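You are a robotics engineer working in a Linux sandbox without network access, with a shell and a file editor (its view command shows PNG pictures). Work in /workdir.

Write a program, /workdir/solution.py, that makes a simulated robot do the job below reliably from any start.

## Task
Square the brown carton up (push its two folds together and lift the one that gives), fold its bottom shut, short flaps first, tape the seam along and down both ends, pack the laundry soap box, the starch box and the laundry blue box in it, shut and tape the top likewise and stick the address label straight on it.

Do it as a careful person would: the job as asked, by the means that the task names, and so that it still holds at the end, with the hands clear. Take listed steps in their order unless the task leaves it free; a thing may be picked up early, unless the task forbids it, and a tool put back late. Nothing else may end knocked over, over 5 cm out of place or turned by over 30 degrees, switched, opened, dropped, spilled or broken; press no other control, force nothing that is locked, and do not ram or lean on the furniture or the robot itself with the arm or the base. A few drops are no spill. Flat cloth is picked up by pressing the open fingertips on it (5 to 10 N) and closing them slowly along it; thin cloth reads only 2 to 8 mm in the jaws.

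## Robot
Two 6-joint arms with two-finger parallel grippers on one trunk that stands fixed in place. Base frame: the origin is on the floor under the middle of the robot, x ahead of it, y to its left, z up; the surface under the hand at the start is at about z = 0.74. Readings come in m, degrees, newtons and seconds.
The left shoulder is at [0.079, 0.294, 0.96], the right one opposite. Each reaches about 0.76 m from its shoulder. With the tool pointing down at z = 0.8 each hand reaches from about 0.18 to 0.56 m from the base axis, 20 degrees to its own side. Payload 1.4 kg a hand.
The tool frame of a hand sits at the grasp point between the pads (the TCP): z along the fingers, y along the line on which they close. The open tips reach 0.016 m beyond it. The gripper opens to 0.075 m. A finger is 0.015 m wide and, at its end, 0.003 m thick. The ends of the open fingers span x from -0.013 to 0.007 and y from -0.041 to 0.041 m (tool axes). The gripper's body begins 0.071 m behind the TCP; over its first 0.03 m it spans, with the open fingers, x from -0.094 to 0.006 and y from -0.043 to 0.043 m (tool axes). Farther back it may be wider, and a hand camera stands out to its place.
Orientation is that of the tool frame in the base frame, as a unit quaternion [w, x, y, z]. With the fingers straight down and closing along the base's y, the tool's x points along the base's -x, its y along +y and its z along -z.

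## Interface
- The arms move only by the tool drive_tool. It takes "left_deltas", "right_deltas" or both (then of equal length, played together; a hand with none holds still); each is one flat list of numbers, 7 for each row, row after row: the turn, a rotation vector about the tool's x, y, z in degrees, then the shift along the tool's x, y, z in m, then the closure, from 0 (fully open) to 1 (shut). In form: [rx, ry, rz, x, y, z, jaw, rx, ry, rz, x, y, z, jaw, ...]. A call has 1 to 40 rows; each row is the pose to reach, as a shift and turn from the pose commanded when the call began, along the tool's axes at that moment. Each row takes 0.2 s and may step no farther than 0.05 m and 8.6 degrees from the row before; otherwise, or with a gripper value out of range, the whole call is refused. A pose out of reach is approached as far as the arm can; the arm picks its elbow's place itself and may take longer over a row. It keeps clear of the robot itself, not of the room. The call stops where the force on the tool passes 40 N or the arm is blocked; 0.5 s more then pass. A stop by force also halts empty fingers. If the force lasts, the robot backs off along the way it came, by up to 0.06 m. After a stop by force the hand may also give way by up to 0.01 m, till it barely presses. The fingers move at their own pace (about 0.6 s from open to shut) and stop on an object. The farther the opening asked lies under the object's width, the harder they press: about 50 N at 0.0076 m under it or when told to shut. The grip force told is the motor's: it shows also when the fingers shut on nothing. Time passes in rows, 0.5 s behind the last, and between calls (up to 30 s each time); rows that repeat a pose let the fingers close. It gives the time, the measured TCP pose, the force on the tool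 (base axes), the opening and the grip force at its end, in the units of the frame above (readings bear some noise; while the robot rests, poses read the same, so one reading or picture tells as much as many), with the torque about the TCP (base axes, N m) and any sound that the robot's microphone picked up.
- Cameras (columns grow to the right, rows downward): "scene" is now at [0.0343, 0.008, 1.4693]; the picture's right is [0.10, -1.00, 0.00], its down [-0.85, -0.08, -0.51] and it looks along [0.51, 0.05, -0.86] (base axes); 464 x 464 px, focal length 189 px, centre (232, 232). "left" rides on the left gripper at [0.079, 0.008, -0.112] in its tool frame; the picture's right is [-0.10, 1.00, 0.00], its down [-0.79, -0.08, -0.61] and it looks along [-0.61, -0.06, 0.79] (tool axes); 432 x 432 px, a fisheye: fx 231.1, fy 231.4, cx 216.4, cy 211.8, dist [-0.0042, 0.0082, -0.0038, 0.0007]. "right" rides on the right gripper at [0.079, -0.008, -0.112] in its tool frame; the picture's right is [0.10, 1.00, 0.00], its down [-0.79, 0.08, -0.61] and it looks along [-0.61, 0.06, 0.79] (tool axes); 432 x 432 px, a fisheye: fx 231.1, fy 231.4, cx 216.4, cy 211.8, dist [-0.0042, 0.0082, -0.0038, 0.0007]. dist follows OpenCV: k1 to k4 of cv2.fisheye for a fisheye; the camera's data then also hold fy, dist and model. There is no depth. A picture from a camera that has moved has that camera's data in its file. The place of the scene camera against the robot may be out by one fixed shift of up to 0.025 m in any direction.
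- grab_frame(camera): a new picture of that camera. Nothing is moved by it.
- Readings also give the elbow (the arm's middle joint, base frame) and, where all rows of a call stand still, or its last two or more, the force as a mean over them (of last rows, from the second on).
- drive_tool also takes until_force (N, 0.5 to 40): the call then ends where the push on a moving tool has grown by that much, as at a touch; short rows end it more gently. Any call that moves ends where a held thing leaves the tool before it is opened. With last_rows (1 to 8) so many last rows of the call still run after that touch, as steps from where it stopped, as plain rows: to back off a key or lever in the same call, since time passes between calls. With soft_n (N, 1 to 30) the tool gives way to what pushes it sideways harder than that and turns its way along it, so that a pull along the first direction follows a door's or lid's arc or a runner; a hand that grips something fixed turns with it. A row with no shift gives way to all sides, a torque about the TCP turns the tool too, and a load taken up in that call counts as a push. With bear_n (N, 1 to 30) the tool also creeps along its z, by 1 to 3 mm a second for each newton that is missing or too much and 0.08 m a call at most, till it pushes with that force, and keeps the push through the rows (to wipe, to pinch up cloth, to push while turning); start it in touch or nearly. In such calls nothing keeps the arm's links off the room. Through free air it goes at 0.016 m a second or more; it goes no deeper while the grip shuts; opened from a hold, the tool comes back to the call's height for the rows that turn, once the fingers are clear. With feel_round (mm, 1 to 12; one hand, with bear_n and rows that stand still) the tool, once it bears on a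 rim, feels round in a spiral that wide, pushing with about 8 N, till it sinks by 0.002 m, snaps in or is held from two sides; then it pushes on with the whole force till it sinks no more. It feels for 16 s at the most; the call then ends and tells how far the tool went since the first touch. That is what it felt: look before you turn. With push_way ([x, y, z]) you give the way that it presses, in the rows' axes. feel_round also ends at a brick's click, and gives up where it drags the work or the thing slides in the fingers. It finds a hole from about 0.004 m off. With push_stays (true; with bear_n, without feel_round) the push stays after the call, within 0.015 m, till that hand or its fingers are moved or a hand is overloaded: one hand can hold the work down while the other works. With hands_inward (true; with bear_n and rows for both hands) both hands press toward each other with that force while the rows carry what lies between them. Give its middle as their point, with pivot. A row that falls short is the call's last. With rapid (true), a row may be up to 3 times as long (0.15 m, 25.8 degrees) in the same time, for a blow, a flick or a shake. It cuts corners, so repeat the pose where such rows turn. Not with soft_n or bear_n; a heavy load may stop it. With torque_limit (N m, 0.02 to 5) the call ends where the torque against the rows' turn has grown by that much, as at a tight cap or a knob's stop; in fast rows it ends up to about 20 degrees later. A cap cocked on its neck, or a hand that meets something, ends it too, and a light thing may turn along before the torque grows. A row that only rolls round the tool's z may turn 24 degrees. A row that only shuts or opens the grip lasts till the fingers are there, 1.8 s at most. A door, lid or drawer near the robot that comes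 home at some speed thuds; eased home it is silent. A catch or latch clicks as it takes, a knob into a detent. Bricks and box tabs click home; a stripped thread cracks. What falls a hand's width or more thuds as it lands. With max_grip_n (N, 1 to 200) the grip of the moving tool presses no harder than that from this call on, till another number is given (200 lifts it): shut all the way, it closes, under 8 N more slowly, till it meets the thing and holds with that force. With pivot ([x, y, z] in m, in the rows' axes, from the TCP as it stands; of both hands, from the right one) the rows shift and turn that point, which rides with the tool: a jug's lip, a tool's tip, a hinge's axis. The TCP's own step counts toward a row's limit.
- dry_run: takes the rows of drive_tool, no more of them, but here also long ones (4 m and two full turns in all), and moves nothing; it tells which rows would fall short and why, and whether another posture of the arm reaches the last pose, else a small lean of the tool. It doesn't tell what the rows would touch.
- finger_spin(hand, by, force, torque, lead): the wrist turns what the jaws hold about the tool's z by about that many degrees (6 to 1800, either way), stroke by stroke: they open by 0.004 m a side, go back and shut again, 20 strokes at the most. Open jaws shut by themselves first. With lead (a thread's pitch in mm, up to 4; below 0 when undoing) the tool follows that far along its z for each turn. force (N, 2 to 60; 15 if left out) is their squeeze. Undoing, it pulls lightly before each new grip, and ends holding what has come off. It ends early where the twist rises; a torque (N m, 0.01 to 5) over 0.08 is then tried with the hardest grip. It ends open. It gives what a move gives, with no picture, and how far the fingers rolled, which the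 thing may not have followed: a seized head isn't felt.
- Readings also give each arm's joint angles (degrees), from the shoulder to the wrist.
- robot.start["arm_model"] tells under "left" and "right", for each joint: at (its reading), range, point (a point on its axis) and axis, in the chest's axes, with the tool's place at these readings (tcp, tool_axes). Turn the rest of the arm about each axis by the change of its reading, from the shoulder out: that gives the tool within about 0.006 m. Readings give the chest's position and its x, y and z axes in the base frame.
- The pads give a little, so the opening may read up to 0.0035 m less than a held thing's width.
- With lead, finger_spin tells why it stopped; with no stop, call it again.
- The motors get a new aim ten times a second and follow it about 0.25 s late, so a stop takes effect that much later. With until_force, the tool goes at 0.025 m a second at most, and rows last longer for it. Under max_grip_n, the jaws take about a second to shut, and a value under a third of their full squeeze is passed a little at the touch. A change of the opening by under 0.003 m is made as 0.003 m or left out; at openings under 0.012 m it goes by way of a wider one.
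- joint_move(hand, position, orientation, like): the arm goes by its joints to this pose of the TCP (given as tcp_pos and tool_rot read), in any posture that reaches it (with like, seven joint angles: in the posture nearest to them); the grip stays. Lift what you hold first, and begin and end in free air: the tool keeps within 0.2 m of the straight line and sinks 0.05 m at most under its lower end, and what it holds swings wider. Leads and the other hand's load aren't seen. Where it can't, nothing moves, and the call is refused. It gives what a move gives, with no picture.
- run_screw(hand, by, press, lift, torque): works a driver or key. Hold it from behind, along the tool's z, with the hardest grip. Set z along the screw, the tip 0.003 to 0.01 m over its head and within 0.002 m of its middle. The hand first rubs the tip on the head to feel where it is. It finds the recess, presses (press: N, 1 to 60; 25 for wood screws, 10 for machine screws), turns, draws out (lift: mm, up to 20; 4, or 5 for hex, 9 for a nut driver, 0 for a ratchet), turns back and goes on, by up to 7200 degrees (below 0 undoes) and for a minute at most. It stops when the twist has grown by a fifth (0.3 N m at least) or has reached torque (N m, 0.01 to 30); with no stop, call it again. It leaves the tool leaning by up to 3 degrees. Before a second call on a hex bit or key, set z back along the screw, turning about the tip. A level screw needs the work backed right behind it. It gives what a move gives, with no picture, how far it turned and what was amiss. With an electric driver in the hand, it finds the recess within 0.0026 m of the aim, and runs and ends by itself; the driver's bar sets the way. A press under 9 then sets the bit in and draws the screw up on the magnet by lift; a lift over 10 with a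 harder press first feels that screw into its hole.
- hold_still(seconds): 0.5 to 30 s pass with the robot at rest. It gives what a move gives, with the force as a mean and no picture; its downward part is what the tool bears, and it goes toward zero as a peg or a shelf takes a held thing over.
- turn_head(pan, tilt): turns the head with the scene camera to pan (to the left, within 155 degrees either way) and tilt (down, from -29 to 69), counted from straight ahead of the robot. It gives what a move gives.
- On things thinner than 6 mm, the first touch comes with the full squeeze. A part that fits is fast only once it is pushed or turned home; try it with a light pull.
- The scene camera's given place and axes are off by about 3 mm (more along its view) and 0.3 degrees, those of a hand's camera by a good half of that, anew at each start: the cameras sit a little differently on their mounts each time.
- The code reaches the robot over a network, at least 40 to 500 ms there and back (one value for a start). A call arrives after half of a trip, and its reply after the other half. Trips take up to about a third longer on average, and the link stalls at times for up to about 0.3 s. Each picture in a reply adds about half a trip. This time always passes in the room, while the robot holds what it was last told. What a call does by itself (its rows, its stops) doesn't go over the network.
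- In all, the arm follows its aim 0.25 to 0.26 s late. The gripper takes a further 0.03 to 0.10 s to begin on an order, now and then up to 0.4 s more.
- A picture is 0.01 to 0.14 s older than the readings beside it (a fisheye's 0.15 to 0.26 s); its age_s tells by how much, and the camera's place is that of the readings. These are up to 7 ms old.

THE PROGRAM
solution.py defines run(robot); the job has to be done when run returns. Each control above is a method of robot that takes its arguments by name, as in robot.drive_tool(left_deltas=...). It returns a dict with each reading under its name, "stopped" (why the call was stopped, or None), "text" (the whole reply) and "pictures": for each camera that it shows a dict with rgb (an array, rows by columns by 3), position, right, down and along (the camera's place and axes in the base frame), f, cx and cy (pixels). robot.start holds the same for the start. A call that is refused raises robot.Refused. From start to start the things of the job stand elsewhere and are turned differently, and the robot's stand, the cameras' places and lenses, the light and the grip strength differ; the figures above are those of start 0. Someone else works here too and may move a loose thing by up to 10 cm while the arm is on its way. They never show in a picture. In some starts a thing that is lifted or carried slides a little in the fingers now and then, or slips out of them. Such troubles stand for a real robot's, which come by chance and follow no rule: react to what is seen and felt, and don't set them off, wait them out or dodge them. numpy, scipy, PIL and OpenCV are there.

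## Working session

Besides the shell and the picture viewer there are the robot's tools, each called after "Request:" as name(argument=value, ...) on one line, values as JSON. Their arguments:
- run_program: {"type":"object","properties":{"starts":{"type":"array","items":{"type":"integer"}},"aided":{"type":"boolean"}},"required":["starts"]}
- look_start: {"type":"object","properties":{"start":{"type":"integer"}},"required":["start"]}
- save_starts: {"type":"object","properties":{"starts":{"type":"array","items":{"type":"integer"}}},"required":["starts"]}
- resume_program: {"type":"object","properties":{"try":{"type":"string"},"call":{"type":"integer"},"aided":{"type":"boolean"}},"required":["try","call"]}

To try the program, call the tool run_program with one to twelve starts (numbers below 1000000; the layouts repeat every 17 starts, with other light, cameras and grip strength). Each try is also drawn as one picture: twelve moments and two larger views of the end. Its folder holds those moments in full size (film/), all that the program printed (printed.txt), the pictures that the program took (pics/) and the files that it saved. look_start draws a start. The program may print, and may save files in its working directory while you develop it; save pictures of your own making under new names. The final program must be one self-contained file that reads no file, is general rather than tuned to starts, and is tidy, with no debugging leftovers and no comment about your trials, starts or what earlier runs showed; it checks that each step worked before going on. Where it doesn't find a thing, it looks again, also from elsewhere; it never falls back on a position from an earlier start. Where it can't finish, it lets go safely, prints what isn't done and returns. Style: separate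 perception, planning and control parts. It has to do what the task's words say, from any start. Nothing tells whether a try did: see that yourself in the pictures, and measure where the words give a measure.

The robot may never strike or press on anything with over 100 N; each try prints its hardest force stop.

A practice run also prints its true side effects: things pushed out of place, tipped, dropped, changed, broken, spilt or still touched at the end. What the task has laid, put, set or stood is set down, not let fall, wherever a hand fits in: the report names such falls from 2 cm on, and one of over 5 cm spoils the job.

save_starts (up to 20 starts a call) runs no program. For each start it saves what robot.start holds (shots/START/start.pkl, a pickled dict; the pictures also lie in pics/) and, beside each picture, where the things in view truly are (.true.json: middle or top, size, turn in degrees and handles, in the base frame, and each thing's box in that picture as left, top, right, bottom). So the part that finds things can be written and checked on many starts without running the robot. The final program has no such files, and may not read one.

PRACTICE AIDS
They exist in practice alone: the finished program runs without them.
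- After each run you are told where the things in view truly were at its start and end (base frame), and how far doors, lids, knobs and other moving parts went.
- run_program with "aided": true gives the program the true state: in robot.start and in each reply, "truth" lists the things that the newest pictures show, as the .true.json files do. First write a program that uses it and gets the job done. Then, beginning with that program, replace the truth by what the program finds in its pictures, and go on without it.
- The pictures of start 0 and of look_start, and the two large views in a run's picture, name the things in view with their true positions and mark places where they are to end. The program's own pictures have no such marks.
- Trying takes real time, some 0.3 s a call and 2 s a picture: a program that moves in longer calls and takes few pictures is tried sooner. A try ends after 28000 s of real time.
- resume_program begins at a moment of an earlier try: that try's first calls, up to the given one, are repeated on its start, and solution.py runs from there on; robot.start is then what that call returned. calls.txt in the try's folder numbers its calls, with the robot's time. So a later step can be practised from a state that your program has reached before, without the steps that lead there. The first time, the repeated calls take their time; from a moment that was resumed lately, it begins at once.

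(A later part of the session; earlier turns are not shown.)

```bash
cd /workdir; ls; wc -l lib/*.py; cat lib/10_geometry.py lib/20_arm.py
```

```text
__pycache__
armerr.pkl
dev.py
exp
fake.py
go.sh
lay.py
layouts.py
lg.sh
lib
lib.py
lq.sh
mk.sh
mont.py
off.py
off1.py
off2.py
off3.py
off4.py
old
p1.py
p2.py
pics
runs
sc.sh
shots
solution.py
src
start0
v
  133 lib/10_geometry.py
  144 lib/20_arm.py
  192 lib/30_things.py
  309 lib/40_perception.py
   79 lib/45_scene.py
  124 lib/50_planning.py
  358 lib/52_moves.py
 1339 total
import math
from collections import namedtuple
from itertools import product

import cv2
import numpy as np
from scipy import ndimage
from scipy.spatial.distance import cdist
from scipy.spatial.transform import Rotation


# ============================================================================
# Geometry
# ============================================================================

X, Y, Z = np.eye(3)


def vec(*values):
    return np.array(values, float)


def norm(v):
    return math.sqrt(np.dot(v, v))


def unit(v):
    return np.asarray(v, float) / norm(v)


def cross(a, b):
    return vec(a[1] * b[2] - a[2] * b[1], a[2] * b[0] - a[0] * b[2], a[0] * b[1] - a[1] * b[0])


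def sin(degrees):
    return math.sin(math.radians(degrees))


def cos(degrees):
    return math.cos(math.radians(degrees))


def tan(degrees):
    return math.tan(math.radians(degrees))


def atan2(y, x):
    return math.degrees(math.atan2(y, x))


def wrap(degrees, period=360.0):
    return (degrees + period / 2) % period - period / 2


def heading(degrees):
    return vec(cos(degrees), sin(degrees), 0.0)


def yaw_of(v):
    return atan2(v[1], v[0])


def from_rotvec(degrees):
    return cv2.Rodrigues(np.radians(degrees))[0]


def rotvec(R):
    """Rotation vector of R, in degrees."""
    return np.degrees(cv2.Rodrigues(R)[0].ravel())


def rot(axis, degrees):
    return from_rotvec(axis * (degrees / norm(axis)))


def frame(z, x):
    """Axes with z as given and x as near to the given one as can be."""
    z = unit(z)
    x = unit(x - z * np.dot(x, z))
    return np.array([x, cross(z, x), z]).T


class Pose:
    """A place p and axes R; `a * b` chains poses and `a(points)` carries points."""

    def __init__(self, p=np.zeros(3), R=np.eye(3)):
        self.p = np.asarray(p, float)
        self.R = R

    def __mul__(self, other):
        return Pose(self.p + self.R @ other.p, self.R @ other.R)

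    def __call__(self, points):
        return points @ self.R.T + self.p

    x = property(lambda self: self.R[:, 0])
    y = property(lambda self: self.R[:, 1])
    z = property(lambda self: self.R[:, 2])

    def inv(self):
        return Pose(-self.p @ self.R, self.R.T)

    def shifted(self, d):
        return Pose(self.p + d, self.R)

    def backed(self, distance):
        return self.shifted(-distance * self.z)

    def turned(self, R, about=None):
        about = self.p if about is None else about
        return Pose(about + R @ (self.p - about), R @ self.R)

    def toward(self, other, t):
        return Pose(self.p + t * (other.p - self.p), self.R @ from_rotvec(t * rotvec(self.R.T @ other.R)))

    def gap(self, other):
        """Distance in metres and in degrees."""
        return norm(self.p - other.p), norm(rotvec(self.R.T @ other.R))


def nudge(values):
    """The pose for a shift and a rotation vector."""
    return Pose(values[:3].copy(), from_rotvec(values[3:6]))


def pointing(azimuth, tilt, roll=0.0):
    """Tool axes with the fingers `tilt` off straight down toward `azimuth`; at roll 0 the camera rides on the near side."""
    return rot(heading(azimuth + 90), -tilt) @ frame(-Z, heading(azimuth + 180 + roll))


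def tool_at(point, R, spot):
    """The tool pose with axes R that has its own point `spot` at `point`."""
    return Pose(point - R @ spot, R)


# ============================================================================
# Arm model
# ============================================================================

FULL_OPENING = 0.075
UPPER_ARM, FOREARM, FOREARM_CRANK, WRIST_LINK = 0.264, 0.2523, 13.76, 0.074
TCP_FROM_WRIST = vec(0.044, 0.0, 0.1663)
JOINT_LOW = vec(-148, -88, 2, -88, 2, -118)
JOINT_HIGH = vec(173, 118, 175, 88, 178, 118)
JOINT_STIFFNESS = vec(4.2, 4.2, 4.2, 0.24, 0.24, 0.2)   # N m per degree


def hand_balls(opening):
    """Balls (x, y, z, radius in tool axes) that cover a hand, from the fingertips up."""
    balls = []
    for z, back, thickness in ((0.0145, -0.007, 0.003), (0.002, -0.018, 0.006), (-0.011, -0.03, 0.009), (-0.024, -0.043, 0.013),
                               (-0.037, -0.057, 0.017), (-0.049, -0.076, 0.021), (-0.061, -0.094, 0.024)):
        for x in np.linspace(0.008 - thickness / 2, back + thickness / 2, 2 + int(-back / 0.024)):
            balls += [(x, side * (opening + thickness) / 2, z, thickness / 2 + 0.001) for side in (-1, 1)]
    balls += [(x, y, -0.083, 0.014) for x in np.linspace(-0.082, -0.006, 4) for y in np.linspace(-0.032, 0.032, 4)]
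    balls += [(-0.078, 0, -0.1, 0.018)] + [(-0.042, 0, z, 0.031) for z in np.linspace(-0.11, -0.19, 4)]
    balls += [(x, 0, -0.12, 0.010) for x in (0.0, 0.02, 0.04, 0.06)] + [(0.086, 0, -0.121, 0.024)]
    return np.array(balls)


def carried(pose, balls):
    return np.column_stack([pose(balls[:, :3]), balls[:, 3]])


class Arm:
    """An arm's kinematics. `values` tells how it truly stands against its readings: base, joints and tool."""

    SPREAD = vec(0.012, 0.006, 0.006, *[0.8] * 3, 0.7, 0.8, 0.8, 2.5, 1.8, 2.2, *[0.002] * 3, *[0.5] * 3)
    DRIFT = vec(*[0.0005] * 3, *[0.0] * 3, 0.1, 0.15, 0.15, 0.5, 0.4, 0.4, *[0.0005] * 3, *[0.1] * 3)

    def __init__(self, name):
        self.name = name
        self.side = 1.0 if name == "left" else -1.0
        self.mount = vec(0.06, 0.3 * self.side, 0.96)
        self.reading = Pose()
        self.opening = FULL_OPENING
        self.set(np.zeros(len(self.SPREAD)))

    def set(self, values):
        self.values = values
        self.base = nudge(values[:6]).shifted(self.mount)
        self.offsets = values[6:12]
        self.tool = nudge(values[12:])
        self.base_inv, self.tool_inv = self.base.inv(), self.tool.inv()

    def _solve(self, pose):
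        wrist = pose.p - pose.R @ TCP_FROM_WRIST
        azimuth = yaw_of(wrist)
        c, s = cos(azimuth), sin(azimuth)
        (x0, y0, z0), (x1, y1, z1), (x2, y2, z2) = pose.R.tolist()
        swing = math.degrees(math.asin(max(-1.0, min(1.0, c * z1 - s * z0))))
        pitch = (atan2(c * z0 + s * z1, z2) + 45) % 360 - 45
        cp, sp = cos(pitch), sin(pitch)
        out, up = math.hypot(wrist[0], wrist[1]) - 0.02 - WRIST_LINK * sp, wrist[2] - WRIST_LINK * cp
        span = math.hypot(out, up)
        cosine = (span ** 2 - UPPER_ARM ** 2 - FOREARM ** 2) / (2 * UPPER_ARM * FOREARM)
        bend = math.degrees(math.acos(max(-1.0, min(1.0, cosine))))
        shoulder = atan2(out, up) - atan2(FOREARM * sin(bend), UPPER_ARM + FOREARM * cos(bend))
        elbow = bend + FOREARM_CRANK
        roll = atan2(sp * y2 - cp * (c * y0 + s * y1), cp * (c * x0 + s * x1) - sp * x2)
        joints = vec(-self.side * azimuth, shoulder, elbow, pitch - shoulder - elbow, 90 + self.side * swing, -self.side * roll)
        return joints, 1000 * (UPPER_ARM + FOREARM - 0.003 - span)

    def _links(self, joints):
        out = heading(-self.side * joints[0])
        across = vec(-out[1], out[0], 0.0)

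        def lean(degrees):
            return sin(degrees) * out + cos(degrees) * Z

        pitch = joints[1] + joints[2] + joints[3]
        shoulder = 0.02 * out
        elbow = shoulder + UPPER_ARM * lean(joints[1])
        knuckle = elbow + FOREARM * lean(joints[1] + joints[2] - FOREARM_CRANK)
        wrist = knuckle + WRIST_LINK * lean(pitch)
        swing = self.side * (joints[4] - 90)
        z, x = cos(swing) * lean(pitch) + sin(swing) * across, lean(pitch + 90)
        R = rot(z, -self.side * joints[5]) @ np.array([x, cross(z, x), z]).T
        return np.array([shoulder, elbow, knuckle, wrist]), Pose(wrist + R @ TCP_FROM_WRIST, R)

    def solve(self, pose):
        """Joint readings for a true tool pose and their least distance from a limit (below 0: out of reach)."""
        joints, stretch = self._solve(self.base_inv * pose * self.tool_inv)
        joints -= self.offsets
        return joints, min(min(joints - JOINT_LOW), min(JOINT_HIGH - joints), stretch + 0.6 * self.offsets[2])

    def margin(self, *poses):
        return min(self.solve(pose)[1] for pose in poses)

    def at(self, joints):
        """The true tool pose for joint readings."""
        return self.base * self._links(joints + self.offsets)[1] * self.tool

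    def joints_read(self, reading):
        return self._solve(reading.shifted(-self.mount))[0]

    def reading_at(self, joints):
        return self._links(joints)[1].shifted(self.mount)

    def true(self, reading):
        return self.at(self.joints_read(reading))

    def read(self, pose):
        return self.reading_at(self.solve(pose)[0])

    @property
    def pose(self):
        return self.true(self.reading)

    def pressing(self, pose, *loads):
        """The pose to command so that the soft arm stands at `pose` and exerts the loads (force, point)."""
        joints = self.solve(pose)[0]
        links, tool = self._links(joints + self.offsets)
        shoulder, elbow, knuckle, wrist = self.base(links)
        across = heading(90 - self.side * joints[0])
        axes = (-self.side * Z, across, across, across, self.side * cross(unit(wrist - knuckle), across), -self.side * tool.z)
        pivots = (self.base.p, shoulder, elbow, knuckle, wrist, wrist)
        torques = [sum(axis @ cross(point - pivot, force) for force, point in loads) for axis, pivot in zip(axes, pivots)]
        return self.at(joints + torques / JOINT_STIFFNESS)

    def balls(self, joints, on_tool):
        """Balls that cover the arm, with the balls `on_tool` riding on its tool."""
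        links, tool = self._links(joints + self.offsets)
        shoulder, elbow, knuckle, wrist = self.base(links)
        across = heading(90 - self.side * joints[0])
        crank = elbow + 0.06 * rot(across, FOREARM_CRANK - 90) @ unit(knuckle - elbow)
        outward = cross(unit(wrist - knuckle), across)
        centres = LINK_MIX @ np.array([shoulder, elbow, crank, knuckle, wrist, outward])
        return np.vstack([carried(self.base * tool * self.tool, on_tool), np.column_stack([centres, LINK_RADII])])

    def body(self):
        return self.balls(self.joints_read(self.reading), hand_balls(self.opening))


LINK_MIX = np.vstack([np.linspace([0.5, 0.5, 0, 0, 0, 0], [0, 1, 0, 0, 0, 0], 3), np.linspace([0, 0, 1, 0, 0, 0], [0, 0, 0, 1, 0, 0], 7),
                      [[0, 0, 0, 0, 1, 0.072], [0, 0, 0, 0, 1, 0.04], [0, 0, 0, 0.5, 0.5, 0.05]]])
LINK_RADII = np.r_[np.linspace(0.05, 0.07, 3), np.linspace(0.06, 0.048, 7), 0.04, 0.036, 0.04]
```

```bash
cd /workdir; cat lib/30_things.py
```

```text
# ============================================================================
# Shapes of the things
# ============================================================================

TABLE_Z = 0.74
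BROWN, ORANGE, RED, GREEN, BLUE, WHITE, DARK, TABLETOP = range(8)
CORNERS = np.array(list(product((-1.0, 1.0), repeat=3)))


class Block:
    """An oblong with its middle and axes at `pose`."""

    def __init__(self, pose, size, colour=DARK):
        self.pose, self.size, self.colour = pose, np.asarray(size, float), colour

    def corners(self):
        return self.pose(CORNERS * self.size / 2)

    def moved(self, pose):
        return Block(pose * self.pose, self.size, self.colour)


def cover(blocks):
    """Small balls all over the blocks."""
    grids = [block.pose(np.array(list(product(*(np.linspace(-side / 2, side / 2, 2 + int(side / 0.06)) if side > 0.005 else (0.0,)
                                                 for side in block.size))))) for block in blocks]
    return np.pad(np.vstack(grids), ((0, 0), (0, 1)), constant_values=0.002)


def disc(middle, radius, height, colour, count):
    side = 2 * radius * tan(90 / count)
    return [Block(Pose(middle, rot(Z, 180 * i / count)), (2 * radius, side, height), colour) for i in range(count)]


class Solids:
    """Many blocks, for quick distances and rays."""

    def __init__(self, blocks):
        self.blocks = blocks
        self.p = np.array([block.pose.p for block in blocks])
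        self.R = np.array([block.pose.R for block in blocks])
        self.half = np.array([block.size / 2 for block in blocks])

    def gap(self, balls):
        """Least distance between the blocks and the balls."""
        q = np.abs((balls[:, :3] - self.p[:, None]) @ self.R) - self.half[:, None]
        distance = np.sqrt((np.maximum(q, 0) ** 2).sum(axis=2)) + np.minimum(q.max(axis=2), 0)
        return float((distance - balls[:, 3]).min())

    def cast(self, origin, rays):
        """For each ray, the first block that it meets (or -1), how far off, and the normal of that face."""
        first, depth, normal = np.full(len(rays), -1), np.full(len(rays), 9.0), np.zeros((len(rays), 3))
        for index, (p, R, half) in enumerate(zip(self.p, self.R, self.half)):
            near = np.flatnonzero((rays @ (p - origin)) ** 2 > (p - origin) @ (p - origin) - half @ half)
            start, slope = (origin - p) @ R, 1 / (rays[near] @ R + 1e-12)
            enter, leave = -start * slope - half * np.abs(slope), -start * slope + half * np.abs(slope)
            distance = enter.max(axis=1)
            hit = (distance > 0) & (distance < leave.min(axis=1)) & (distance < depth[near] - 1e-5)
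            first[near[hit]], depth[near[hit]], normal[near[hit]] = index, distance[hit], R.T[enter[hit].argmax(axis=1)]
        return first, depth, normal


class Thing:
    """A thing on the table or in a hand. `values` is its shift and turn from where it was last put."""

    def __init__(self, name, parts, height, symmetry=180, hull=None):
        self.name, self.own_parts, self.height, self.symmetry, self.own_hull = name, parts, height, symmetry, hull
        self.values = np.zeros(6)
        self.found = False
        self.put(Pose((0, 0, TABLE_Z + height)))

    def set(self, values):
        self.values = values

    def put(self, pose, holder=None):
        self.holder = holder
        self.anchor = Pose(pose.p)
        self.attitude = (holder.pose if holder else self.anchor).inv() * pose
        self.set(np.r_[np.zeros(6), self.values[6:]])

    @property
    def local(self):
        return nudge(self.values) * self.attitude

    @property
    def pose(self):
        return (self.holder.pose if self.holder else self.anchor) * self.local

    def parts(self):
        return self.own_parts

    def blocks(self, pose=None):
        """The blocks whose edges show in pictures."""
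        pose = pose or self.pose
        return [part.moved(pose) for part in self.parts()]

    def hull(self, pose=None):
        """The blocks that hold all of it."""
        pose = pose or self.pose
        return [part.moved(pose) for part in self.own_hull or self.parts()]

    def balls(self):
        return cover(self.hull(Pose()))


def packet(name, size, colour):
    band = Block(Pose(size[2] / 2 * Z), (0.97 * size[0], 0.36 * size[1], 0.0002), WHITE)
    body = Block(Pose(), size, colour)
    return Thing(name, [body, band], size[2] / 2, hull=[body])


HANDLE = Block(Pose((-0.0865, -0.018, 0)), (0.131, 0.02, 0.03), BLUE)
ROLL = vec(0.0385, 0.009, 0.0)
ROLLER = vec(0.141, -0.050, 0.0)
LABEL = Block(Pose((0, -0.026, 0.0378)), (0.076, 0.114, 0.0005), WHITE)


def tape_gun():
    nose = Block(Pose(ROLLER), (0.02, 0.02, 0.052))
    parts = [HANDLE, nose, *disc(ROLL, 0.0532, 0.05, ORANGE, 8), *disc(ROLL, 0.0364, 0.051, BLUE, 6)]
    hull = [HANDLE, Block(Pose((0.07, -0.035, 0)), (0.166, 0.054, 0.058)), *disc(ROLL, 0.054, 0.058, ORANGE, 4)]
    return Thing("tape gun", parts, 0.029, 360, hull)


def label_feeder():
    return Thing("label feeder", [Block(Pose((0, 0.004, -0.001)), (0.118, 0.107, 0.073)), LABEL], 0.0375, 360)


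def leaflet():
    return Thing("leaflet", [Block(Pose(R=rot(X, -30)), (0.422, 0.001, 0.302), WHITE)], 0.135, 360)


LENGTH, WIDTH, HEIGHT = 0.200, 0.140, 0.096   # between the creases
CARD, FLAP = 0.004, 0.072
BOTTOM, TOP = -1, 1
LEFT, BACK, RIGHT, FRONT = range(4)
SHORT_WALLS, LONG_WALLS = (LEFT, RIGHT), (BACK, FRONT)
FLAPS = list(product((BOTTOM, TOP), range(4)))
SQUARE = 6   # index of the angle by which the carton is opened; the flaps' angles follow it


class Carton(Thing):
    """Its x goes to the left wall, y to the back wall and z to the top. Squared, and with a flap shut, the angle is 90."""

    def __init__(self):
        super().__init__("carton", None, WIDTH / 2 + CARD)
        self.values = np.r_[np.zeros(6), 2.0, np.zeros(len(FLAPS))]
        self.put(Pose(self.anchor.p, frame(X, Y)))

    @property
    def square(self):
        return self.values[SQUARE]

    @staticmethod
    def slot(end, wall):
        return SQUARE + 1 + FLAPS.index((end, wall))

    def angle(self, end, wall):
        return self.values[self.slot(end, wall)]

    def wall(self, wall):
        """A wall's middle in the carton's frame, with x along it, y to the inside and z to the top; and its length."""
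        long_side, short_side = LENGTH * X, WIDTH * heading(180 - self.square)
        along = (short_side, -long_side, -short_side, long_side)[wall]
        middle = ((long_side, short_side, -long_side, -short_side)[wall] + short_side - WIDTH * Y) / 2
        R = frame(Z, along)
        return Pose(middle - CARD / 2 * R[:, 1], R), norm(along)

    def hinge(self, end, wall):
        """A flap's hinge in the carton's frame, with x along it, y to the inside and z the way that the open flap stands."""
        rise = HEIGHT / 2 - (CARD if wall in SHORT_WALLS else 0)
        return self.wall(wall)[0] * Pose(end * rise * Z, np.diag([end, 1.0, end]))

    def flap(self, end, wall, angle):
        """The hinge's frame turned along with the flap."""
        return self.hinge(end, wall) * Pose(R=rot(X, -angle))

    def parts(self):
        """The four walls, then the flaps in the order of FLAPS."""
        walls = [self.wall(wall) for wall in range(4)]
        parts = [Block(pose, (length, CARD, HEIGHT - 2 * CARD * (wall in SHORT_WALLS)), BROWN) for wall, (pose, length) in enumerate(walls)]
        for end, wall in FLAPS:
            middle = self.flap(end, wall, self.angle(end, wall)) * Pose(FLAP / 2 * Z)
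            parts.append(Block(middle, (walls[wall][1] - 0.006, CARD, FLAP), BROWN))
        return parts

    def blocks_but(self, end, *walls):
        """All blocks but those of some flaps."""
        left_out = [4 + FLAPS.index((end, wall)) for wall in walls]
        return [block for index, block in enumerate(self.blocks()) if index not in left_out]
```

```bash
cd /workdir; cat lib/40_perception.py lib/45_scene.py
```

```text
# ============================================================================
# Perception
# ============================================================================

def ramp(x, low, high):
    return np.clip((x - low) / (high - low), 0, 1)


def colour_shares(rgb):
    """How well each pixel fits each of the colours, judged against the table's green."""
    light = np.log(cv2.GaussianBlur(rgb, (0, 0), 0.7) + 6)
    red, blue, bright = light[..., 0] - light[..., 1], light[..., 2] - light[..., 1], light.max(axis=2)
    table = (red < -0.03) & (red > -0.3) & (blue < -0.1) & (blue > -0.4) & (bright > 4.3)
    usual = [np.median(x[table]) for x in (red, blue, bright)] if table.mean() > 0.02 else (-0.12, -0.21, 5.0)
    red, blue, bright = red - usual[0], blue - usual[1], bright - usual[2]
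    grey = ramp(np.hypot(red - 0.15, blue - 0.13), 0.17, 0.1)
    return np.array([ramp(red - 0.3 * blue, 0.26, 0.35) * ramp(blue + 0.15 * red, 0.03, -0.04),
                     ramp(blue, -0.35, -0.55) * ramp(red, 0.25, 0.4),
                     ramp(red, 0.3, 0.55) * ramp(blue + 0.15 * red, -0.04, 0.04),
                     ramp(red, -0.02, -0.12) * ramp(blue, -0.02, -0.09),
                     ramp(blue - 0.5 * red, 0.15, 0.35) * ramp(blue, 0.12, 0.25),
                     np.maximum(grey * ramp(bright, -0.25, 0.0), ramp(bright, 0.15, 0.3) * ramp(red + blue, 0.03, 0.1) * ramp(red, 0.35, 0.25)),
                     ramp(bright, -0.25, -0.55) * ramp(np.hypot(red - 0.1, blue - 0.2), 0.26, 0.18),
                     ramp(np.abs(red), 0.09, 0.05) * ramp(np.abs(blue), 0.11, 0.06) * ramp(np.abs(bright + 0.1), 0.55, 0.35)], np.float32)


class View:
    """A picture with its camera. `pose` is the camera's place as best known."""

    def __init__(self, picture):
        self.rgb = np.asarray(picture["rgb"], np.float32)
        axes = np.column_stack([picture["right"], picture["down"], picture["along"]])
        self.given = self.pose = Pose(picture["position"], Rotation.from_matrix(axes).as_matrix())
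        self.focal = vec(picture["f"], picture.get("fy", picture["f"]))
        self.centre = vec(picture["cx"], picture["cy"]) - 0.5
        self.dist = np.asarray(picture["dist"], float) if picture.get("model") == "fisheye" else None
        self.shares = colour_shares(self.rgb)
        self.size = vec(*self.rgb.shape[1::-1])

    def _bent(self, angle):
        return angle * (1 + sum(k * angle ** (2 * i + 2) for i, k in enumerate(self.dist)))

    def project(self, points):
        q = (points - self.pose.p) @ self.pose.R
        if self.dist is None:
            return q[..., :2] / np.maximum(q[..., 2:], 1e-3) * self.focal + self.centre
        radius = np.maximum(np.linalg.norm(q[..., :2], axis=-1, keepdims=True), 1e-9)
        return q[..., :2] / radius * self._bent(np.arctan2(radius, q[..., 2:])) * self.focal + self.centre

    def rays(self, pixels):
        q = (pixels - self.centre) / self.focal
        radius = np.maximum(np.linalg.norm(q, axis=-1, keepdims=True), 1e-9)
        angle = np.arctan(radius) if self.dist is None else 2 * radius - self._bent(radius)
        return np.concatenate([q / radius * np.sin(angle), np.cos(angle)], axis=-1) @ self.pose.R.T

    def on_level(self, pixels, z):
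        rays = self.rays(pixels)
        return self.pose.p + rays * (z - self.pose.p[2]) / np.minimum(rays[..., 2:], -0.05)

    def shows(self, pixels):
        inside = np.all((pixels > 4) & (pixels < self.size - 5), axis=-1)
        return inside & (self.dist is None or np.linalg.norm(pixels - self.centre, axis=-1) < 0.53 * self.size[0])

    def hidden(self, points, balls):
        """Which points lie behind the balls."""
        sight, to_ball = points - self.pose.p, balls[:, :3] - self.pose.p
        ahead = np.linalg.norm(to_ball, axis=1) > balls[:, 3] + 0.045
        along = np.clip(sight @ to_ball.T / (sight ** 2).sum(axis=1, keepdims=True), 0, 1)
        miss = along ** 2 * (sight ** 2).sum(axis=1, keepdims=True) - 2 * along * (sight @ to_ball.T) + (to_ball ** 2).sum(axis=1)
        return np.any((miss < (balls[:, 3] + 0.003) ** 2) & ahead, axis=1)


def sample(image, pixels):
    flat = pixels.reshape(len(pixels), -1, 2).astype(np.float32)
    values = cv2.remap(image, flat[..., 0], flat[..., 1], cv2.INTER_LINEAR, borderMode=cv2.BORDER_REPLICATE)
    return values.reshape(pixels.shape[:-1] + image.shape[2:])


EDGES = np.array([(a, b) for a in CORNERS for b in CORNERS if (b - a).sum() == 2 and (b >= a).all()])


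class Outline:
    """Points on the edges of the things that a view should show, with the normals toward their outside."""

    def __init__(self, view, things, balls):
        owned = [(index, block) for index, thing in enumerate(things) for block in thing.blocks()]
        solids = Solids([block for _, block in owned])
        lengths = solids.half @ (EDGES[:, 1] - EDGES[:, 0]).T
        pitch = 5 * np.maximum(np.linalg.norm(solids.p - view.pose.p, axis=1), 0.2) / view.focal[0]
        counts = np.where(lengths > 0.007, np.ceil(lengths / pitch[:, None]), 0).astype(int).ravel()
        edge = np.repeat(np.arange(len(counts)), counts)
        place = (np.arange(len(edge)) - np.repeat(np.cumsum(counts) - counts, counts) + 0.5) / counts[edge]
        start, stop = EDGES[edge % len(EDGES)].transpose(1, 0, 2)
        block, local = edge // len(EDGES), start + place[:, None] * (stop - start)
        points = self.world(solids, block, local)
        pixels = view.project(points)
        tangent = view.project(self.world(solids, block, local + 0.001 * (stop - start) / lengths.ravel()[edge, None])) - pixels
        depth = np.linalg.norm(points - view.pose.p, axis=1)
        stretch = np.linalg.norm(tangent, axis=1)
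        normal = tangent[:, ::-1] * (1, -1) / (stretch[:, None] + 1e-9)
        keep = view.shows(pixels) & (stretch * depth > 0.0003 * view.focal[0])
        keep[keep] = ~view.hidden(points[keep], balls)
        edge, block, local, pixels, normal, depth = (x[keep] for x in (edge, block, local, pixels, normal, depth))

        def beside(offset):
            first, distance, face = solids.cast(view.pose.p, view.rays(pixels + offset * normal))
            return np.r_[[b.colour for b in solids.blocks], -1][first], distance, face, first

        near = [beside(-0.03), beside(0.03)]
        flip = (near[1][1] < near[0][1] - 0.002) | ((near[1][3] == block) & (near[0][3] != block))
        normal[flip] *= -1
        inner, outer, far_inner, far_outer = beside(-0.03), beside(0.03), beside(-2.0), beside(2.0)
        border = inner[0] != outer[0]
        step = outer[1] > inner[1] + 0.006
        crease = np.abs((inner[2] * outer[2]).sum(axis=1)) < 0.8
        narrow = (far_outer[0] != outer[0]) | (far_inner[0] != inner[0])
        keep = (inner[3] == block) & (np.abs(inner[1] - depth) < 0.002) & (border | ((step | crease) & ~narrow))
        self.things, self.owner = things, np.array([index for index, _ in owned])[block[keep]]
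        self.block, self.local, self.pixels, self.normal = block[keep], local[keep], pixels[keep], normal[keep]
        self.colour, self.border = inner[0][keep], border[keep]
        self.noise = np.hypot(0.5, 0.0008 * view.focal[0] / depth[keep])
        self.weight = np.bincount(edge[keep], minlength=1)[edge[keep]] ** -0.6 * np.where(self.border, 1.0, 0.5)

    @staticmethod
    def world(solids, block, local):
        return solids.p[block] + np.einsum("nij,nj->ni", solids.R[block], local * solids.half[block])

    def points(self, blocks):
        return self.world(Solids([block for group in blocks for block in group]), self.block, self.local)

    def candidates(self, view, reach, count=5):
        """Offsets along the normals at which the picture has fitting edges, and how well they fit."""
        offsets = np.arange(-reach - 3.0, reach + 3.1)
        line = self.pixels[:, None] + offsets[:, None] * self.normal[:, None]
        tangent = (self.normal[:, ::-1] * (1, -1))[:, None]
        rgb = sum(sample(view.rgb, line + side * tangent) for side in (-2, -1, 0, 1, 2)) / 5
        share = np.zeros(line.shape[:2])
        for colour in np.unique(self.colour):
            image = view.shares[colour] if colour != BROWN else np.maximum(view.shares[BROWN], 0.35 * view.shares[DARK])
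            share[self.colour == colour] = sample(image, line[self.colour == colour])
        slope = np.linalg.norm(rgb[:, 2:] - rgb[:, :-2], axis=-1)
        before, at, after = slope[:, 1:-3], slope[:, 2:-2], slope[:, 3:-1]
        contrast = ramp(at / (30 + np.linalg.norm(rgb[:, 3:-3], axis=-1)), 0.02, 0.12)
        inside, outside = np.maximum(share[:, :-6], share[:, 1:-5]), np.minimum(share[:, 6:], share[:, 5:-1])
        other = np.where(self.border[:, None], 1.03 - outside, 0.03 + np.maximum(share[:, 6:], share[:, 5:-1]))
        quality = ((at > before) & (at >= after)) * contrast * (0.02 + inside) * other
        where = offsets[3:-3] + 0.5 * (after - before) / np.maximum(2 * at - before - after, 1e-6) * (quality > 0)
        best = np.argsort(-quality * np.exp(-0.5 * (where / reach) ** 2), axis=1)[:, :count]
        return np.take_along_axis(where, best, 1), np.take_along_axis(quality, best, 1)


def match_edges(outline, where, quality, slopes, start, tries):
    """The likeliest unit-normal z for which the outline, shifted by slopes @ (z - start), lies on the candidates.

    Returns z, how surely each point is matched, and the score.
    """
    spread = np.linalg.norm(slopes, axis=1)
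    z = np.vstack([start, np.random.default_rng(0).normal(size=(20 * (tries - 1), len(start)))])
    for blur in (0.5, 0.3, 0.18, 0.1, 0.05, 0.02, 0.0, 0.0, 0.0)[0 if tries > 1 else 4:]:
        width = np.hypot(outline.noise, blur * spread)
        miss = where - ((z - start) @ slopes.T)[..., None]
        likely = quality * np.exp(-0.5 * (miss / (1.3 * width[:, None])) ** 2)
        total = likely.sum(axis=2) + 0.08
        score = np.log(total / 0.08) @ outline.weight - 0.5 * (z ** 2).sum(axis=1)
        best = np.union1d([0], np.argsort(-score)[:tries - 1])
        z, likely, total, score = z[best], likely[best], total[best], score[best]
        trust = likely * (outline.weight / width ** 2 / total)[..., None]
        pull = (trust * (where + (slopes @ start)[:, None])).sum(axis=2) @ slopes
        stiffness = (slopes.T * trust.sum(axis=2)[:, None]) @ slopes + np.eye(len(start))
        z = np.linalg.solve(stiffness, pull[..., None])[..., 0]
    best = np.argmax(score)
    return z[best], 1 - 0.08 / total[best], stiffness[best]


class Mount:
    """How the scene camera truly stands against its data."""

    SPREAD = vec(0.013, 0.013, 0.013, 0.4, 0.4, 0.4)

    def __init__(self):
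        self.values = np.zeros(6)

    def set(self, values):
        self.values = values

    def true(self, given):
        return Pose(given.p + self.values[:3], from_rotvec(self.values[3:]) @ given.R)


class Belief:
    """One Kalman filter over the errors of the cameras and arms and the places of all things."""

    def __init__(self, unknowns):
        self.unknowns = unknowns
        stops = np.cumsum([len(unknown.values) for unknown in unknowns])
        self.slots = [np.arange(stop - len(unknown.values), stop) for unknown, stop in zip(unknowns, stops)]
        self.cov = np.zeros((stops[-1], stops[-1]))

    def slots_of(self, unknown):
        return self.slots[self.unknowns.index(unknown)]

    def loosen(self, unknown, spread, first=0):
        slots = self.slots_of(unknown)[first:first + len(spread)]
        self.cov[slots, slots] += np.square(spread)

    def renew(self, unknown, spread, first=0):
        slots = self.slots_of(unknown)[first:first + len(spread)]
        self.cov[slots], self.cov[:, slots] = 0, 0
        self.loosen(unknown, spread, first)

    def spread(self, unknown):
        return np.sqrt(np.diag(self.cov)[self.slots_of(unknown)])

    def _values(self):
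        return np.concatenate([unknown.values for unknown in self.unknowns])

    def _set(self, values):
        for unknown, slots in zip(self.unknowns, self.slots):
            unknown.set(values[slots])

    def _slopes(self, view, outline, carrier, camera):
        """Pixels by which each point of the outline moves along its normal for a unit of each unknown."""
        blocks = [thing.blocks() for thing in outline.things]
        slopes = np.zeros((len(outline.pixels), len(self.cov)))
        for unknown, slots in zip(self.unknowns, self.slots):
            moved = [unknown in (thing, thing.holder) and np.any(outline.owner == index) for index, thing in enumerate(outline.things)]
            values = unknown.values
            for slot in slots[np.diag(self.cov)[slots] > 0] if unknown is carrier or any(moved) else ():
                unknown.set(values + 1e-3 * (step := math.sqrt(self.cov[slot, slot])) * (slots == slot))
                view.pose = camera()
                points = outline.points([thing.blocks() if go else old for thing, go, old in zip(outline.things, moved, blocks)])
                slopes[:, slot] = ((view.project(points) - outline.pixels) * outline.normal).sum(axis=1) / (1e-3 * step)
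            unknown.set(values)
        view.pose = camera()
        return slopes

    def update(self, view, carrier, camera, things, balls):
        """Fits the things' edges to a view. Returns for each thing how much of its border is in view and the share found."""
        prior = self._values()
        power, axes = np.linalg.eigh(self.cov)
        root = axes[:, power > 1e-13] * np.sqrt(power[power > 1e-13])
        z = np.zeros(root.shape[1])
        for attempt in range(5):
            view.pose = camera()
            outline = Outline(view, things, balls())
            if len(outline.pixels) < 8:
                self._set(prior)
                return {thing: (0, 0.0) for thing in things}
            slopes = self._slopes(view, outline, carrier, camera) @ root
            spread = np.percentile(np.linalg.norm(slopes, axis=1), 97)
            tries = 10 if attempt < 2 and spread > 1.5 else 1
            where, quality = outline.candidates(view, int(np.clip(3 * spread if tries > 1 else 0, 6, 70)))
            before, (z, matched, stiffness) = z, match_edges(outline, where, quality, slopes, z, tries)
            self._set(prior + root @ z)
            if np.abs(slopes @ (z - before)).max() < 1.5:
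                break
        self.cov = root @ np.linalg.solve(stiffness, root.T)
        view.pose, view.outline, view.matched = camera(), outline, matched
        borders = [outline.border & (outline.owner == index) for index in range(len(things))]
        return {thing: (int(border.sum()), float(matched[border].sum() / max(border.sum(), 1))) for thing, border in zip(things, borders)}


def find_table(view):
    """The table top as a block, or None."""
    green = cv2.morphologyEx(np.uint8(view.shares[TABLETOP] > 0.5), cv2.MORPH_OPEN, np.ones((5, 5)))
    labels, count = ndimage.label(green)
    sizes = np.bincount(labels.ravel())[1:]
    if count == 0 or sizes.max() < 3000:
        return None
    pixels = np.argwhere(np.isin(labels, 1 + np.flatnonzero(sizes > 0.2 * sizes.max())))[:, ::-1]
    middle, size, yaw = cv2.minAreaRect(np.float32(view.on_level(pixels, TABLE_Z)[:, :2]))
    return Block(Pose((*middle, TABLE_Z - 0.05), rot(Z, yaw)), (size[0] - 0.012, size[1] - 0.012, 0.1), TABLETOP)


def paint(view, blocks):
    """The colour that the blocks give each pixel of a view without a fisheye, or -1."""
    canvas = np.full(view.rgb.shape[:2], -1, np.int16)
    for block in blocks:
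        cv2.fillConvexPoly(canvas, cv2.convexHull(np.int32(view.project(block.corners()) * 16)), block.colour, shift=4)
    return canvas


def search(view, thing, colour, table, covered):
    """The pose on the table at which the thing's colours fit the view best, outside of the pixels `covered`; or None."""
    pixels = np.moveaxis(np.mgrid[:view.rgb.shape[0], :view.rgb.shape[1]][::-1], 0, -1)
    level = np.mean([block.pose.p[2] for block in thing.blocks()])
    on_table = np.all(np.abs(table.pose.inv()(view.on_level(pixels, level))[..., :2]) < table.size[:2] / 2 + 0.03, axis=-1)
    labels, count = ndimage.label(cv2.morphologyEx(np.uint8((view.shares[colour] > 0.5) & on_table & ~covered), cv2.MORPH_CLOSE, np.ones((5, 5))))
    sizes = np.bincount(labels.ravel())[1:]
    evidence = np.pad((view.shares - 0.3 * (1 + view.shares[TABLETOP])) * ~covered, ((0, 0), (20, 20), (20, 20))).astype(np.float32)
    best, best_score, start = None, 0.0, thing.pose
    key = start.inv()(np.mean([block.pose.p for block in thing.blocks() if block.colour == colour], axis=0))
    for blob in np.argsort(-sizes)[:3]:
        seed = view.on_level(pixels[labels == blob + 1].mean(axis=0), start(key)[2])
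        for yaw in np.arange(-thing.symmetry / 2, thing.symmetry / 2, 10):
            pose = tool_at(seed, rot(Z, yaw) @ start.R, key)
            canvas = paint(view, thing.blocks(pose))
            left, top, width, height = cv2.boundingRect(np.uint8(canvas >= 0))
            patch = canvas[top:top + height, left:left + width]
            if width == 0:
                continue
            fit = sum(cv2.matchTemplate(evidence[c, top:top + height + 40, left:left + width + 40], np.float32(patch == c), cv2.TM_CCORR)
                      for c in np.unique(patch[patch >= 0]))
            _, score, _, shift = cv2.minMaxLoc(fit)
            if score > max(best_score, 0.04 * np.sum(patch >= 0)):
                best, best_score = tool_at(view.on_level(view.project(seed) + shift - 20, seed[2]), pose.R, key), score
    return best


RESTING = vec(1, 1, 0, 0, 0, 600)   # how a thing on the table can stray, for each metre of doubt


class Scene:
    """All that is known of the room, kept up to date from pictures."""

    def __init__(self, start):
        self.arms = self.left, self.right = Arm("left"), Arm("right")
        self.mount = Mount()
        self.carton, self.gun, self.feeder, self.leaflet = Carton(), tape_gun(), label_feeder(), leaflet()
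        self.boxes = [packet("laundry soap box", (0.085, 0.048, 0.030), GREEN), packet("starch box", (0.075, 0.046, 0.036), RED),
                      packet("laundry blue box", (0.060, 0.042, 0.034), BLUE)]
        self.marks = {self.leaflet: WHITE, self.gun: ORANGE, self.carton: BROWN, self.feeder: WHITE,
                      **{box: box.parts()[0].colour for box in self.boxes}}
        self.table = None
        self.belief = Belief([self.mount, *self.arms, *self.marks])
        for unknown in (self.mount, *self.arms):
            self.belief.renew(unknown, unknown.SPREAD)
        self.read(start)
        self.lens = {arm: arm.reading.inv() * View(start["pictures"][arm.name]).given for arm in self.arms}
        self.seen_from = {arm: arm.reading for arm in self.arms}

    def read(self, reply):
        for arm in self.arms:
            turn = Rotation.from_quat(np.roll(reply[arm.name + "_tool_rot"], -1)).as_matrix()
            arm.reading, arm.opening = Pose(reply[arm.name + "_tcp_pos"], turn), reply[arm.name + "_opening"]

    def things(self):
        return [thing for thing in self.marks if thing.found]

    def put(self, thing, pose, doubt):
        thing.put(pose)
        thing.found = True
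        self.belief.renew(thing, RESTING * doubt + vec(0, 0, 0.0005, 0.1, 0.1, 0))

    def hold(self, thing, arm, spread):
        thing.put(thing.pose, arm)
        self.belief.renew(thing, spread)

    def expect(self, slot, angle, doubt):
        """Tells what an angle of the carton should now be."""
        self.carton.values[slot] = angle
        self.belief.renew(self.carton, [doubt], slot)

    def bodies(self):
        return np.vstack([arm.body() for arm in self.arms])

    def absorb(self, view, arm=None):
        """Learns from a view of the scene camera or of an arm's camera."""
        if arm is None:
            return self.belief.update(view, self.mount, lambda: self.mount.true(view.given), self.things(), self.bodies)
        arm.reading = view.given * self.lens[arm].inv()
        shift, turn = arm.reading.gap(self.seen_from[arm])
        self.seen_from[arm] = arm.reading
        self.belief.loosen(arm, arm.DRIFT * min(1.5, 0.4 + shift / 0.15 + turn / 40))
        return self.belief.update(view, arm, lambda: arm.pose * self.lens[arm], self.things(), self.bodies)

    def discover(self, view, wanted):
        """Searches a view of the scene camera for the table and the wanted things; returns those that it doesn't show."""
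        view.pose = self.mount.true(view.given)
        self.table = self.table or find_table(view)
        if self.table is None:
            return wanted
        pixels = np.moveaxis(np.mgrid[:view.rgb.shape[0]:4, :view.rgb.shape[1]:4][::-1], 0, -1) + 1.5
        behind = view.hidden(view.on_level(pixels, TABLE_Z).reshape(-1, 3), self.bodies()).reshape(pixels.shape[:2])
        behind = np.kron(behind, np.ones((4, 4), bool))[:view.rgb.shape[0], :view.rgb.shape[1]]
        for thing in wanted:
            thing.found = False
        for thing in (thing for thing in self.marks if thing in wanted):
            taken = paint(view, [block for other in self.things() for block in other.blocks() if thing is not self.carton]) >= 0
            pose = search(view, thing, self.marks[thing], self.table, behind | ndimage.binary_dilation(taken, iterations=2))
            if pose:
                self.put(thing, pose, 0.012)
        seen = self.absorb(view)
        for thing in wanted:
            thing.found = thing.found and seen[thing][1] > 0.3
        return [thing for thing in wanted if not thing.found]
```

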